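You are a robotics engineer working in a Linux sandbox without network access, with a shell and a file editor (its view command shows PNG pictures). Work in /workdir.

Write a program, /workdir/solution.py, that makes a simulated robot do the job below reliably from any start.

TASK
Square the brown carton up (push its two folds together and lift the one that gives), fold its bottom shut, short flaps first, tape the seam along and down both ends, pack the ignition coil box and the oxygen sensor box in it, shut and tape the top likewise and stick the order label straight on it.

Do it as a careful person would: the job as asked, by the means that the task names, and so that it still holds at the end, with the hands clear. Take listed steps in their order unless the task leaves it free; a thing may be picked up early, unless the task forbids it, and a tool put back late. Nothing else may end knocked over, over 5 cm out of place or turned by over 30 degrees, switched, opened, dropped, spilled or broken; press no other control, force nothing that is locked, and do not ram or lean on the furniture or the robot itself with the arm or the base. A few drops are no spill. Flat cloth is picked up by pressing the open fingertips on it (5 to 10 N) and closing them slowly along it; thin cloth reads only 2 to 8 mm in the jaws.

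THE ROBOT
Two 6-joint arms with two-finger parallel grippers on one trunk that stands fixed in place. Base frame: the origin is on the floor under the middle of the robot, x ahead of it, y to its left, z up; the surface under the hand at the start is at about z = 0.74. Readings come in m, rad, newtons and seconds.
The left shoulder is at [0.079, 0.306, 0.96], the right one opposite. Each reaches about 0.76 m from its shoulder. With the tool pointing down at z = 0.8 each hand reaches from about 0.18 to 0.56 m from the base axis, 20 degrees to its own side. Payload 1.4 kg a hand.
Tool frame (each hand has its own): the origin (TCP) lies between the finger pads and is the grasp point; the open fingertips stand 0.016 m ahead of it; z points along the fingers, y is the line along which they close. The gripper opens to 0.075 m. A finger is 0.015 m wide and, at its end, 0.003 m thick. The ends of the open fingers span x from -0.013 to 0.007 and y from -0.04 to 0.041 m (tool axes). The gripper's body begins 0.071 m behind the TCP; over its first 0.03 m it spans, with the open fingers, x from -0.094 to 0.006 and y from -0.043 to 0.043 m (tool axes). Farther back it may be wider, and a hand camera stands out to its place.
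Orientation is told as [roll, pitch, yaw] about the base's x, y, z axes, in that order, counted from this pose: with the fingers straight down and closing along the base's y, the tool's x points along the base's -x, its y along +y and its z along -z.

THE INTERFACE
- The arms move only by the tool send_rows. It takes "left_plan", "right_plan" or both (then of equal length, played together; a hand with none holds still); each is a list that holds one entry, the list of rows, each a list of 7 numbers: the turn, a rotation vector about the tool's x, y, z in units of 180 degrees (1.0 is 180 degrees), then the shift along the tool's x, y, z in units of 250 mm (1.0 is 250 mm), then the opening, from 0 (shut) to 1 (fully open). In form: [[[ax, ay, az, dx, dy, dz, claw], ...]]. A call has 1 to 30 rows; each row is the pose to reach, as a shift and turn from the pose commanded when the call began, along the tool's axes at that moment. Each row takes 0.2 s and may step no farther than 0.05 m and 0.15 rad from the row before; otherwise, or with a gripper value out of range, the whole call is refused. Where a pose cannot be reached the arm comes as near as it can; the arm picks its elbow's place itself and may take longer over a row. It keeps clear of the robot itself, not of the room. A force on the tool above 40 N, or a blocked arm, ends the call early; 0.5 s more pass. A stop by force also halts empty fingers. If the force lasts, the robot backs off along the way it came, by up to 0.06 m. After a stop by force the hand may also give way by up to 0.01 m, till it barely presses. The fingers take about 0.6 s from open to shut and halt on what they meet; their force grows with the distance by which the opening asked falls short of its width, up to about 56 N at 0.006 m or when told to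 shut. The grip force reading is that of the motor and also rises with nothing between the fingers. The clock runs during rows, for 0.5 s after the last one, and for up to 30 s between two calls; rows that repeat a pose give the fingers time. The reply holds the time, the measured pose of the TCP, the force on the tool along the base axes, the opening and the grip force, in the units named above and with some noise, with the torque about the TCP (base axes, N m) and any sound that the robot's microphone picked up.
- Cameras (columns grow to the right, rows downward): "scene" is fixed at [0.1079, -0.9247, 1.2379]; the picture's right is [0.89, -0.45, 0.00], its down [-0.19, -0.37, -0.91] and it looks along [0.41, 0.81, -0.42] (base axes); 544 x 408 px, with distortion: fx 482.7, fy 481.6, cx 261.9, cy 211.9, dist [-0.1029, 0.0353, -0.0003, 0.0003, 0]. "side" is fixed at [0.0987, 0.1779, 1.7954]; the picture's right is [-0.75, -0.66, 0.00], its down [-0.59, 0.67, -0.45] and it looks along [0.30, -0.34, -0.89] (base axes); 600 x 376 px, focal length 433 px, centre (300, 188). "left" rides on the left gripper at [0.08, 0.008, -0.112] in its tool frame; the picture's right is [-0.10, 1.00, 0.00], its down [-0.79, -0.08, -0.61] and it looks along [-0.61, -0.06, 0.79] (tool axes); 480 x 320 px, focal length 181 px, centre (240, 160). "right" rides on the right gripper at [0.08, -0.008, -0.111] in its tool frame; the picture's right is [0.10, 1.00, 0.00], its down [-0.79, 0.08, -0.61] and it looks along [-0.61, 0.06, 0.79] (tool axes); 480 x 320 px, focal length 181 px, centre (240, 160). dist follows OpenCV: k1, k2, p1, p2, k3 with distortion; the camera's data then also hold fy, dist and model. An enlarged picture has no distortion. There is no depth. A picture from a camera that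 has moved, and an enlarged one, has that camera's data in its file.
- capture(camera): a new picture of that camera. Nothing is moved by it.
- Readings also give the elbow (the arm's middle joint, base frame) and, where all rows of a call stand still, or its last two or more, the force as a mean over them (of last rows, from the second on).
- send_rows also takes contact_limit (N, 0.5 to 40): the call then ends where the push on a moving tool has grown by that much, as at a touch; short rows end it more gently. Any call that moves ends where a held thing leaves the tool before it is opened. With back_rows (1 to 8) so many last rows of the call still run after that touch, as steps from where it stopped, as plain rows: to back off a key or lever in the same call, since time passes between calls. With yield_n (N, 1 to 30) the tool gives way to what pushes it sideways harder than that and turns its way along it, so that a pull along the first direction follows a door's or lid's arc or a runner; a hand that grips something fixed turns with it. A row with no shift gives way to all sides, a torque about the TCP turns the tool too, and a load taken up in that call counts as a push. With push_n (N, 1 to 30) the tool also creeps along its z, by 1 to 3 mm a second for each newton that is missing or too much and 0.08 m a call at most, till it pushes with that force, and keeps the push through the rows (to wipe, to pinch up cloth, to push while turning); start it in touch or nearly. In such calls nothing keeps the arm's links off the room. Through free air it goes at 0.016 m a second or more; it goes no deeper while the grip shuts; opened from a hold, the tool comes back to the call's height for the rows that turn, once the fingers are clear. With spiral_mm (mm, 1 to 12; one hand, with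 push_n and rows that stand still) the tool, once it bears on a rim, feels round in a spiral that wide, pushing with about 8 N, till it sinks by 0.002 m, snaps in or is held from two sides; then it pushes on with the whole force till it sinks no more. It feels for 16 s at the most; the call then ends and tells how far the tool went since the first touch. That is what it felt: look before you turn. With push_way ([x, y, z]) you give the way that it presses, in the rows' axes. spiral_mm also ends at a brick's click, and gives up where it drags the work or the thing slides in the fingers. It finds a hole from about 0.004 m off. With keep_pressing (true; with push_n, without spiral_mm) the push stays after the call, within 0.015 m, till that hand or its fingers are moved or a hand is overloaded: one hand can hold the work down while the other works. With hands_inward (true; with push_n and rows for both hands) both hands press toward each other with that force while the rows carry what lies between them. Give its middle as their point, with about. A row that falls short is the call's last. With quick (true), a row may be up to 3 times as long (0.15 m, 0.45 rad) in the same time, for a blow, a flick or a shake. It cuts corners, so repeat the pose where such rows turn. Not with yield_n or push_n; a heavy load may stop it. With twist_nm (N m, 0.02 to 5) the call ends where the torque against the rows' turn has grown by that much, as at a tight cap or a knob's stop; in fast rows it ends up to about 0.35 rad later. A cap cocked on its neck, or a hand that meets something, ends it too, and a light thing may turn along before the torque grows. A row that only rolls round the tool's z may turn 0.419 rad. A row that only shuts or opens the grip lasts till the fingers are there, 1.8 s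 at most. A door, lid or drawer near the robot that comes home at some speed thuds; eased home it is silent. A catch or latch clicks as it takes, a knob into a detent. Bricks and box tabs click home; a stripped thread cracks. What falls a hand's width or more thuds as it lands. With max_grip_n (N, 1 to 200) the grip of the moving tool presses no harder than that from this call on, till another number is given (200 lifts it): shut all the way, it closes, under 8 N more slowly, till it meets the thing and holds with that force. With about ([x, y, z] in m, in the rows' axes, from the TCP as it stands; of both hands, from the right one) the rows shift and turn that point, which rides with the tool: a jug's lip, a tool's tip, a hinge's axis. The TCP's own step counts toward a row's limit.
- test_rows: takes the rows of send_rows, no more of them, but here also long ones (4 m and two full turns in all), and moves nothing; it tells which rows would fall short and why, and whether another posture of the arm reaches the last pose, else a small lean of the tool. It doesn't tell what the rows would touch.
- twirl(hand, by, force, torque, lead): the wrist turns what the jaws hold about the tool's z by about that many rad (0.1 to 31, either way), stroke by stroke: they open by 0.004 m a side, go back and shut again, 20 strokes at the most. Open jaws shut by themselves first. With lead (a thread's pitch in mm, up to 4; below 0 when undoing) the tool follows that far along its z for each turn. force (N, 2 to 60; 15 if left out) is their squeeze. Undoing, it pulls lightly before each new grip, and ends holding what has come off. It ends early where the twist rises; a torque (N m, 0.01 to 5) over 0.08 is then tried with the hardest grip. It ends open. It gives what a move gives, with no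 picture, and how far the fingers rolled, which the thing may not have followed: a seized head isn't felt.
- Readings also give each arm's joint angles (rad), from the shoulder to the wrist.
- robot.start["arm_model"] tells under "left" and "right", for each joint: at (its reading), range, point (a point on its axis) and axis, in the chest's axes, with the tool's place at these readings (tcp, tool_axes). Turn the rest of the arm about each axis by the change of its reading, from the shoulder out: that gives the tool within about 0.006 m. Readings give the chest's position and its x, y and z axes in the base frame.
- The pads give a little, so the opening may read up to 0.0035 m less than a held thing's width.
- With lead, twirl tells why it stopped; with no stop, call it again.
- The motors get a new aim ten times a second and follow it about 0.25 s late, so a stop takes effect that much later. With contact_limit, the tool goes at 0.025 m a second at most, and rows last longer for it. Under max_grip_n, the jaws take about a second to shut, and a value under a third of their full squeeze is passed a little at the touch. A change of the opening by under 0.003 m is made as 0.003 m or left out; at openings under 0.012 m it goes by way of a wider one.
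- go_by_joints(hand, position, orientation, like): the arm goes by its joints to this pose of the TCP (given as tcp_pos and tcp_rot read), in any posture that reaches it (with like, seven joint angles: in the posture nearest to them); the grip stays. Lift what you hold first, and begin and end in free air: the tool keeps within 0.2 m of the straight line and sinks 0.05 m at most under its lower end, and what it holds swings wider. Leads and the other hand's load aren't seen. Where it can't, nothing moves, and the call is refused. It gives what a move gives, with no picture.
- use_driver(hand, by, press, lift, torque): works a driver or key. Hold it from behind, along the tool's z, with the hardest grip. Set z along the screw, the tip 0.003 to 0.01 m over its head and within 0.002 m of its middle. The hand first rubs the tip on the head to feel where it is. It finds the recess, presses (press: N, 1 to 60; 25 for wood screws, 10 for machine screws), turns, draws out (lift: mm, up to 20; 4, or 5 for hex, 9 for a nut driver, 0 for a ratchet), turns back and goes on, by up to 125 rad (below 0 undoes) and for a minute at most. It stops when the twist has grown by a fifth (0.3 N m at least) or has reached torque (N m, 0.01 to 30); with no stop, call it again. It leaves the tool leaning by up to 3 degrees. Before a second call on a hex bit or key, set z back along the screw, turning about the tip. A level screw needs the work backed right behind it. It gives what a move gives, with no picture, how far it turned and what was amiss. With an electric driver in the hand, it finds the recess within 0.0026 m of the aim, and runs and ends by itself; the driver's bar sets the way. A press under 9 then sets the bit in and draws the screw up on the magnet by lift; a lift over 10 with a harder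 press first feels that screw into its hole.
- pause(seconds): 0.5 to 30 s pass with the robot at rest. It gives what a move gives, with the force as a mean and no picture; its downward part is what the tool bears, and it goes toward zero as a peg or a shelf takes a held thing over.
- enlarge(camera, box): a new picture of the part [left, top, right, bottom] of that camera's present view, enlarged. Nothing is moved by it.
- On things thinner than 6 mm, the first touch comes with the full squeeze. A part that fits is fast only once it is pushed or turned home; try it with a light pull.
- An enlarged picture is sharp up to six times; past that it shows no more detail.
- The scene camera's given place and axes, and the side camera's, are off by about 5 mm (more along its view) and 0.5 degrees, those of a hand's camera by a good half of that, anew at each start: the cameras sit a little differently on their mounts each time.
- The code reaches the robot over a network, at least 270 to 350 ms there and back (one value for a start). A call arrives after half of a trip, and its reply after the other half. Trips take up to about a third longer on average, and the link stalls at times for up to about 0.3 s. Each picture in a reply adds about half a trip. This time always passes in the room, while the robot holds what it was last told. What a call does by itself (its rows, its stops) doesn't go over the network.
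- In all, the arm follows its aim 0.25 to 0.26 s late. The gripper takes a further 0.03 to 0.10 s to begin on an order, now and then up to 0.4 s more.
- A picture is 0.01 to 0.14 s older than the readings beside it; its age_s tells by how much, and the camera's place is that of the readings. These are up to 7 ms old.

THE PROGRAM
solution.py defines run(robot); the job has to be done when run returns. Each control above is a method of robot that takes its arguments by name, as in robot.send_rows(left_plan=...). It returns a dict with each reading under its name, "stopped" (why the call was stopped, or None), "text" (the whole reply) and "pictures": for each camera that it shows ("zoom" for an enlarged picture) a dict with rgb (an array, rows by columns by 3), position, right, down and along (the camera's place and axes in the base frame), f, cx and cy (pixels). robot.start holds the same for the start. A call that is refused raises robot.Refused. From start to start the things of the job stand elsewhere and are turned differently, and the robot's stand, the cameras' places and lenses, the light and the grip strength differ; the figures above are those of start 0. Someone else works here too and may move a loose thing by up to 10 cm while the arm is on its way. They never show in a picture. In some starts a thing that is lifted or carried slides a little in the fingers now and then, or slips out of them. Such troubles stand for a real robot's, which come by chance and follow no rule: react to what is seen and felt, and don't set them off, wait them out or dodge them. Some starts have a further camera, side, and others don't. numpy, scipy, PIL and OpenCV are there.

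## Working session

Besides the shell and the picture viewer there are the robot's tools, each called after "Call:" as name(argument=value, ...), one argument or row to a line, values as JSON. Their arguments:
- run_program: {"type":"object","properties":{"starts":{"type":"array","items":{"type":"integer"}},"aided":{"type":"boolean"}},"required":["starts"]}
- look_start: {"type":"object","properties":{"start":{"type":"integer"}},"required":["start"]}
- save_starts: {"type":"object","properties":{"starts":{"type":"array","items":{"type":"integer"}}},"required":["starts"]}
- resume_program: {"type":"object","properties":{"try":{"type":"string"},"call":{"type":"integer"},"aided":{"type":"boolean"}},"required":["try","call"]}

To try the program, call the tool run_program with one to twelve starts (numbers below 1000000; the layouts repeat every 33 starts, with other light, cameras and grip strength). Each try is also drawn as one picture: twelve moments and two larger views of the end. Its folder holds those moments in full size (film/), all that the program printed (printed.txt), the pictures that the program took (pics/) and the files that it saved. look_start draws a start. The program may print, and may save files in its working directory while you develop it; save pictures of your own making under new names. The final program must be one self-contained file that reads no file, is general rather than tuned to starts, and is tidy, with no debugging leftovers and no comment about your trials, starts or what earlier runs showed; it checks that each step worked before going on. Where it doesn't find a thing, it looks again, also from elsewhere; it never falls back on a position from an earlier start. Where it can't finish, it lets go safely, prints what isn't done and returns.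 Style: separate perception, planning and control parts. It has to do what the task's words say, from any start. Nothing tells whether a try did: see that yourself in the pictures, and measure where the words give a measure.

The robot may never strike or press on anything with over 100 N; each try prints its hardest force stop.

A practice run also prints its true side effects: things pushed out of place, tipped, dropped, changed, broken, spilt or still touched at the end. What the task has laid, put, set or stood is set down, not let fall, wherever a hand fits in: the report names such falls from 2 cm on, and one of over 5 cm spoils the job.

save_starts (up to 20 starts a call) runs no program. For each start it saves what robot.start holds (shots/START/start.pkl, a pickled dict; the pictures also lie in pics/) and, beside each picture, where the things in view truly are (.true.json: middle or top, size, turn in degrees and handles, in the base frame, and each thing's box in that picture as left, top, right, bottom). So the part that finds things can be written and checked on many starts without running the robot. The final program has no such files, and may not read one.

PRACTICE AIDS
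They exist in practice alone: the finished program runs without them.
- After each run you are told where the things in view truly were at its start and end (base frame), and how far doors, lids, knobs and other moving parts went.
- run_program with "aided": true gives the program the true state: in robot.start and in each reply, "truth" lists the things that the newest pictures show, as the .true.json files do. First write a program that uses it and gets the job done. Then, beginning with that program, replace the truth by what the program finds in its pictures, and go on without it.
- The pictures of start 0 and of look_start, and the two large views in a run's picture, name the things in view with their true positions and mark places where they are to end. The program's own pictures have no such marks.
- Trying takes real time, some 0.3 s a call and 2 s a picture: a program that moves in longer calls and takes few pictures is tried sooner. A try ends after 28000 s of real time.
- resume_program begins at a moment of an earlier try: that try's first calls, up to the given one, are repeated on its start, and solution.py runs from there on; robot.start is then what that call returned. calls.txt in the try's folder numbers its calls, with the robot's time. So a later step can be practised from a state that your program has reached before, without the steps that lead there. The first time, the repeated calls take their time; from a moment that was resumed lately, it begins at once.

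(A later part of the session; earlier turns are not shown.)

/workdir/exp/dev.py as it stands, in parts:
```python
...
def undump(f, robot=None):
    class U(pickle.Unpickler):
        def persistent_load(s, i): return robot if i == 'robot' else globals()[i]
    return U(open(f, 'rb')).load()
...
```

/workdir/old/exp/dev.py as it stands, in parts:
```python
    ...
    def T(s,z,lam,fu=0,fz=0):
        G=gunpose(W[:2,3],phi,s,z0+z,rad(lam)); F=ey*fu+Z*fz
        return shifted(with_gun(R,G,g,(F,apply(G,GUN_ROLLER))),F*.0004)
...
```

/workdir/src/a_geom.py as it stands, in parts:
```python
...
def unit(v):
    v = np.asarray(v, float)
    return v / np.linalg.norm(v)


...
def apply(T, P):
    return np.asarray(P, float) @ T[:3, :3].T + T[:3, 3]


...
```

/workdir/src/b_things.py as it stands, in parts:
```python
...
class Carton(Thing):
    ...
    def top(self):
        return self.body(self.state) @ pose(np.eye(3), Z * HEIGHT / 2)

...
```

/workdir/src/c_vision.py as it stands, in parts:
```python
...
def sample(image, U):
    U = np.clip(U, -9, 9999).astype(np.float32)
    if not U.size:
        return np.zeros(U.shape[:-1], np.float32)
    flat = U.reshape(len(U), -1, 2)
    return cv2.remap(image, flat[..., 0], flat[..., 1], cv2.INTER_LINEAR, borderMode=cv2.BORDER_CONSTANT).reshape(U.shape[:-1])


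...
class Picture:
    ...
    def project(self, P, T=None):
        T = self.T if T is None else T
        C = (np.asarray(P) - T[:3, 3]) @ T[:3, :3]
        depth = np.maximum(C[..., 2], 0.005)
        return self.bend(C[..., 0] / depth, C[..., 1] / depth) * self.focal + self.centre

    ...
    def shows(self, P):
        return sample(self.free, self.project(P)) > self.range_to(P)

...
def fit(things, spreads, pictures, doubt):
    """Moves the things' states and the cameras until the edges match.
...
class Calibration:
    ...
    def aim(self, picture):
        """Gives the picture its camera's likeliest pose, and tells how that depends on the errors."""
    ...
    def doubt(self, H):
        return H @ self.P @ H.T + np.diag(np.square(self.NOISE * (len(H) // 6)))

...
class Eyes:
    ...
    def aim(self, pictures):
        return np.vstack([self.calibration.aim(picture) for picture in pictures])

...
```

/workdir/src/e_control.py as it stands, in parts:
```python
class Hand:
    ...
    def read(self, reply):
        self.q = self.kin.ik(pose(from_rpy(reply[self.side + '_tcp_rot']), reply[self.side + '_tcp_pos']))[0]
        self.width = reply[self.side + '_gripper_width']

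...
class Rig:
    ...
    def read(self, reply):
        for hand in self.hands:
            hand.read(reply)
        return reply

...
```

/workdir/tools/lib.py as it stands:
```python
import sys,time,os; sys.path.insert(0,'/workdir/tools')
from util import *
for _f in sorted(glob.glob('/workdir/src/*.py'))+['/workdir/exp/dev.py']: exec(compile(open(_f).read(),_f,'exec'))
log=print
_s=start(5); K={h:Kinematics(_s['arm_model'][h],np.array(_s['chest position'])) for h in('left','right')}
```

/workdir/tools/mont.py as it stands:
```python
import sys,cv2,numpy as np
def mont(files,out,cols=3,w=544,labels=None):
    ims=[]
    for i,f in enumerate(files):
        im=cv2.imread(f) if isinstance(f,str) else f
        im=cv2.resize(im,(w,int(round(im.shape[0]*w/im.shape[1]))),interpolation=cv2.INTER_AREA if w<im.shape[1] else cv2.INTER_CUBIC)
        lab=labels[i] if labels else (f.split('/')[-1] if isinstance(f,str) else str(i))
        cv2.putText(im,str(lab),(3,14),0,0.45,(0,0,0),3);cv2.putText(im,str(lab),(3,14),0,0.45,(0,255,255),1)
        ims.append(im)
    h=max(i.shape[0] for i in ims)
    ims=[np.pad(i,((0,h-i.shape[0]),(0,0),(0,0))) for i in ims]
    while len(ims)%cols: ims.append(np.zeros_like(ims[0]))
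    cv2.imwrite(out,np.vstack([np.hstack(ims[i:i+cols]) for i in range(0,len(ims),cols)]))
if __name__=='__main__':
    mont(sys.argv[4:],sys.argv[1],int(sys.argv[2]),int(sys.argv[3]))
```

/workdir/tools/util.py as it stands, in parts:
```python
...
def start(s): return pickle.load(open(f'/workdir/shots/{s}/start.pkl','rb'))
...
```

```bash
cd /workdir && cat runs/061_start13/log.txt | sed -n '/STEP 18/,$p' | grep -v -e take: -e watch: | sed 's/ C\[.*//' | cut -c1-180;  python3 tools/mont.py view/a.png 3 600 runs/061_start13/v*.png
```

```text
STEP 18 fold the back top flap t=797 call=282 real=141
    . 803 c283 take_flap:1568 |l [444 -55 911] e[1 0 3] F[-1 2 -0] w74.9
  m39 ok carton [398 -214] [12.7 91.3 45.1 88.4 0.3 87.0] E[-3 2 0] 1 t90 lw=89 rt=88 bt=44 lt=85 | le75/78 ri62/76 sc79/79 x1
    . 806 c287 take_flap:1571 |l [454 -117 909] e[-0 0 2] F[-2 1 1] w74.9
    . 808 c288 grip_board:1532 |l [455 -118 909] e[-0 -0 2] F[-2 1 2] w2.3
    . 812 c289 fold_long:1605 |l [396 -133 878] e[-4 -3 3] F[0 2 5] w2.3
    . 814 c290 fold_long:1606 |l [389 -134 859] e[-5 -3 2] F[-2 2 6] w2.3
    . 828 c292 leave_flap:1576 |l [409 -128 890] e[-1 -1 2] F[-2 1 -0] w2.3
    . 830 c293 leave_flap:1577 |l [409 -128 890] e[-1 -1 2] F[-0 0 -2] w22.2
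    . 832 c294 leave_flap:1578 |l [397 -74 885] e[-2 0 -3] F[0 -1 -1] w22.2
  m40 ok carton [400 -215] [12.2 91.0 45.0 88.2 45.9 87.4] E[-2 3 0] 0 t90 lw=89 ft=45 rt=87 bt=44 lt=87 | le104/116 ri52/56 sc82/82 x1
STEP 19 tape the top t=832 call=297 real=234
    . 836 c298 take_flap:1568 |l [398 -65 887] e[-1 0 -0] F[-0 1 0] w30.4
  m41 ok carton [399 -215] [12.3 91.0 45.1 88.5 46.2 87.4] E[-3 2 0] 0 t90 lw=89 ft=45 rt=87 bt=44 lt=87 | le104/118 ri51/56 sc85/85 x1
    . 840 c302 take_flap:1571 |l [412 -129 890] e[0 -0 2] F[-2 2 1] w30.4
    . 842 c303 grip_board:1532 |l [411 -130 888] e[-0 -1 0] F[-1 2 2] w2.3
    . 845 c304 leave_flap:1576 |l [368 -36 889] e[-1 -6 2] F[2 -4 0] w2.3
    . 847 c305 leave_flap:1577 |l [368 -31 888] e[-1 -1 0] F[1 0 0] w21.5
    . 849 c306 leave_flap:1578 |l [326 4 890] e[-0 0 -1] F[1 -2 -1] w21.5
  m42 ok carton [414 -112] [50.3 90.7 44.6 89.1 45.0 86.6] E[-4 1 0] 0 t90 lw=89 ft=45 rt=87 bt=44 lt=87 | le98/116 ri62/66 sc104/105 x1
    . 857 c310 tape:1616 |l [370 -75 941] e[2 -2 -2] F[-1 1 -0] w74.9
  m43 ok gun [464 -605] [29.6] E[-1 3] 3 t0 | le26/28 ri83/90 si54/55 x1
    . 881 c320 tape:1623 |r [584 -232 1017] e[0 1 6] F[0 1 -3] w21.8
  m44 ok carton [414 -113] [50.4 90.7 44.9 88.7 45.0 87.1] E[-4 -0 0] 0 t90 lw=89 ft=45 rt=87 bt=44 lt=87 | le59/68 si50/50 sc39/39 x2
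    . 889 c324 tape:1626 |l [362 -76 847] e[-6 -1 0] F[-0 -1 20] w30.4
   TEXT send_rows ['heard: rip, snap, rip']
   TEXT send_rows ['heard: rip, rip']
    . 902 c326 tape:1629 |r [452 -126 1045] e[4 -5 -5] F[2 -0 0] w21.8
    . 910 c328 tape:1631 |l [445 -69 845] e[-5 0 1] F[0 0 20] w0.0
   TEXT send_rows ['heard: rip, rip, rip']
   TEXT send_rows ['heard: rip, rip']
    . 921 c330 tape:1633 |r [220 65 963] e[2 -3 -4] F[0 -0 -3] w21.8
    . 922 c331 tape:1634 |l [444 -68 844] e[-6 1 -1] F[2 -1 20] w0.0
   TEXT send_rows ['heard: rip, rip, snap, rip, snap']
    . 928 c332 tape:1635 |r [279 19 970] e[-4 4 3] F[-7 6 -4] w21.8
    . 930 c333 tape:1636 |l [445 -69 846] e[-5 1 1] F[-2 0 20] w0.0
    . 938 c335 tape:1637 |r [378 -62 1122] e[3 -0 -4] F[-2 -0 -6] w21.8
    . 943 c336 tape:1638 |l [374 31 900] e[-2 1 -3] F[1 -0 0] w0.0
    . 951 c338 put:1429 |r [426 -638 784] e[-1 1 -0] F[-2 2 -2] w21.8
    . 954 c339 put:1430 |r [425 -640 753] e[-2 -0 1] F[-0 -1 5] w21.8
    . 956 c340 release:1424 |r [426 -639 755] e[-2 0 3] F[0 1 -0] w74.5
    . 958 c341 put:1433 |r [423 -636 825] e[-4 3 -9] F[0 0 -1] w74.5
STEP 20 stick the label on t=958 call=341 real=585
    . 972 c344 stick_label:1707 |l [341 220 863] e[-2 2 -2] F[1 -0 1] w35.9
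  m45 ok label [417 237] [7.0] E[-8 -0] 0 t0 | le53/86 ri25/32 si60/77 x4
    . 977 c348 stick_label:1710 |l [379 230 819] e[1 -2 4] F[-0 0 2] w35.9
    . 978 c349 stick_label:1711 |l [381 229 825] e[3 -2 10] F[-1 -0 3] w0.4
    . 982 c350 stick_label:1712 |l [368 226 997] e[-0 -2 2] F[0 1 -1] w0.4
    . 986 c351 stick_label:1713 |l [359 -117 988] e[0 -1 4] F[-0 2 -1] w0.4
    . 994 c353 stick_label:1714 |l [313 -95 920] e[-1 1 -4] F[0 1 -1] w15.2
    . 998 c354 stick_label:1715 |l [388 -144 903] e[-2 -2 -0] F[-2 2 -1] w36.3
    . 1016 c357 stick_label:1716 |l [365 -117 852] e[2 3 -6] F[1 0 -2] w36.3
STEP 21 put the gun back t=1020 call=358 real=710
  m46 ok gun [465 -598] [32.1] E[-0 3] 3 t0 | ri68/79 si55/56 sc52/55 x2
    . 1035 c366 put:1429 |r [407 -469 775] e[-7 4 -8] F[2 -0 -5] w21.8
    . 1037 c367 put:1430 |r [406 -471 749] e[-8 2 -2] F[-2 1 -1] w21.8
    . 1039 c368 release:1424 |r [409 -471 749] e[-5 2 -1] F[-1 -0 0] w74.9
    . 1041 c369 put:1433 |r [413 -472 833] e[-1 1 -0] F[-0 -0 -1] w74.9
  m47 ok gun [467 -468] [-9.4] E[-0 2] 3 t0 | ri74/86 si46/47 sc43/43 x1
STEP 22 end t=1046 call=373 real=757
```

View /workdir/view/a.png

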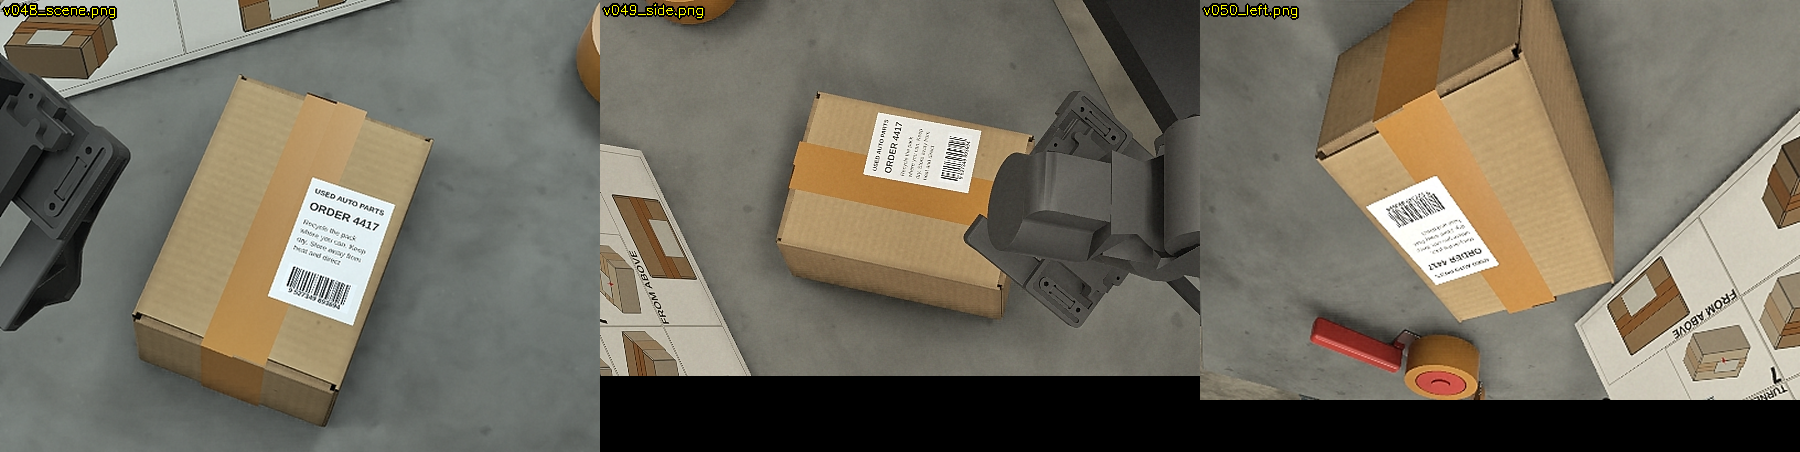

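```bash
cd /workdir
cat > /tmp/tp.py <<'E'
exec(open('/workdir/tools/lib.py').read())
def prof(p,top,pts,n):
    out=[]
    for y,z in pts:
        P=apply(top,[(x,y,z) for x in (-.012,-.007,.007,.012,-.044,-.036,.036,.044)])
        if not p.shows(P).all() or unit(p.T[:3,3]-P[0])@(top[:3,:3]@n)<.2: out.append('  .'); continue
        w=sample(p.warm,p.project(P)); out.append('%3.0f'%(100*(w[:4].mean()-w[4:].mean())))
    return ''.join(out)
for f in sys.argv[1:]:
    things,spreads,pics,cal,tr=undump(f); c=things[0]
    H=np.vstack([cal.aim(p) for p in pics]); fit(things,spreads,pics,cal.doubt(H))
    for p in pics:
        print(f[-8:],p.camera[:2],prof(p,c.top,[(y,.002) for y in np.arange(-.099,.1,.018)],Z),'|L',prof(p,c.top,[(.109,-z) for z in np.arange(.004,.1,.006)],Y),'|R',prof(p,c.top,[(-.109,-z) for z in np.arange(.004,.1,.006)],-Y))
E
python3 /tmp/tp.py runs/057_start13/m02[456].pkl runs/059_start13/m033.pkl; grep -n -i heard runs/061_start13/calls.txt | head -3 | cut -c1-300; python3 -c "
import pickle; s=pickle.load(open('shots/13/start.pkl','rb')); print(s.keys())"
```

```text
m024.pkl le  61 45 44 41 41 40 40 41 42  .  .  . |L   .  .  .  .  .  .  .  .  .  .  .  .  .  .  .  . |R   .  .  .  .  .  .  .  .  .  .  .  .  .  .  .  .
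m024.pkl ri  55 50 42  .  .  .  .  .  .  .  .  . |L   .  .  .  .  .  .  .  .  .  .  .  .  .  .  .  . |R   .  .  .  .  .  .  .  .  .  .  .  .  .  .  .  .
m024.pkl sc  50 41 33 29 27 27 30 33 33 34 35 36 |L  35 37 35 34  .  .  .  .  .  .  .  .  .  .  .  . |R   .  .  .  .  .  .  .  .  .  .  .  .  .  .  .  .
m025.pkl le   .  .  .  .  .  .  .  .  .  .  .  . |L  51 48 49 49 51  .  .  .  .  .  .  .  1  0  1 -1 |R   .  .  .  .  .  .  .  .  .  .  .  .  .  .  .  .
m025.pkl ri   .  .  .  .  .  .  .  .  .  .  .  . |L   .  .  .  .  .  .  .  .  .  .  .  .  .  .  .  . |R  58 58 57 56 57 52 54  . 53 10 -1 -0  0  0 -0  1
m025.pkl sc  -6 -3  3  8 15 21 26 31 36 40 44 46 |L   .  .  .  .  .  .  .  .  .  .  .  .  .  .  .  . |R   .  .  .  .  .  .  .  .  .  .  .  .  .  .  .  .
m026.pkl le  -1 -3 -4 -5  0  1  2  1  1  1  1  1 |L   1  2  1  2  3  1 11 56 57 57 57 57 55 55 58 76 |R   .  .  .  .  .  .  .  .  .  .  .  .  .  .  .  .
m026.pkl ri   .  .  .  .  .  .  .  .  .  .  .  . |L   .  .  .  .  .  .  .  .  .  .  .  .  .  .  .  . |R   .  .  .  .  .  .  .  .  .  .  .  .  .  .  .  .
m026.pkl sc  -1 -3 -1 -2 -2 -4 -4 -4 -4 -4 -6  1 |L  -1 -1  1  4  8 15 22 28 32 34 35 36 38 40 37  . |R   .  .  .  .  .  .  .  .  .  .  .  .  .  .  .  .
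m033.pkl le  -1 -0  0 -1-15-111-29  0 -0 -0 -1 -0 |L  -2 -0 -1 -0 -1  1 16 51 57 57 58 57 58 57 61 72 |R   .  .  .  .  .  .  .  .  .  .  .  .  .  .  .  .
m033.pkl ri   .  .  .  .  .  .  .  .  .  .  .  . |L   .  .  .  .  .  .  .  .  .  .  .  .  .  .  .  . |R   .  .  .  .  .  .  .  .  .  .  .  .  .  .  .  .
m033.pkl sc   .  .  . -8 -8 -7  6 -4 -1 -3  2 -1 |L  -0 -0  0  3  8 17 26 33 38 40 43 45 47 47 42 33 |R   .  .  .  .  .  .  .  .  .  .  .  .  .  .  .  .
dict_keys(['stopped', 'text', 'time_s', 'left_tcp_pos', 'left_tcp_rot', 'left_ft_force', 'left_moment', 'left_gripper_width', 'left_finger_force', 'left_joint angles', 'left_elbow', 'right_tcp_pos', 'right_tcp_rot', 'right_ft_force', 'right_moment', 'right_gripper_width', 'right_finger_force', 'right_joint angles', 'right_elbow', 'chest position', 'chest axes', 'pictures', 'arm_model'])
```

```bash
cd /workdir && ls && wc -l src/*.py exp/dev.py
```

```text
__pycache__
exp
old
pics
runs
shots
solution.py
src
start0
tools
view
  165 src/a_geom.py
  228 src/b_things.py
  476 src/c_vision.py
  176 src/d_plan.py
  151 src/d_strokes.py
  141 src/e_control.py
  380 src/f_job.py
  121 exp/dev.py
 1838 total
```

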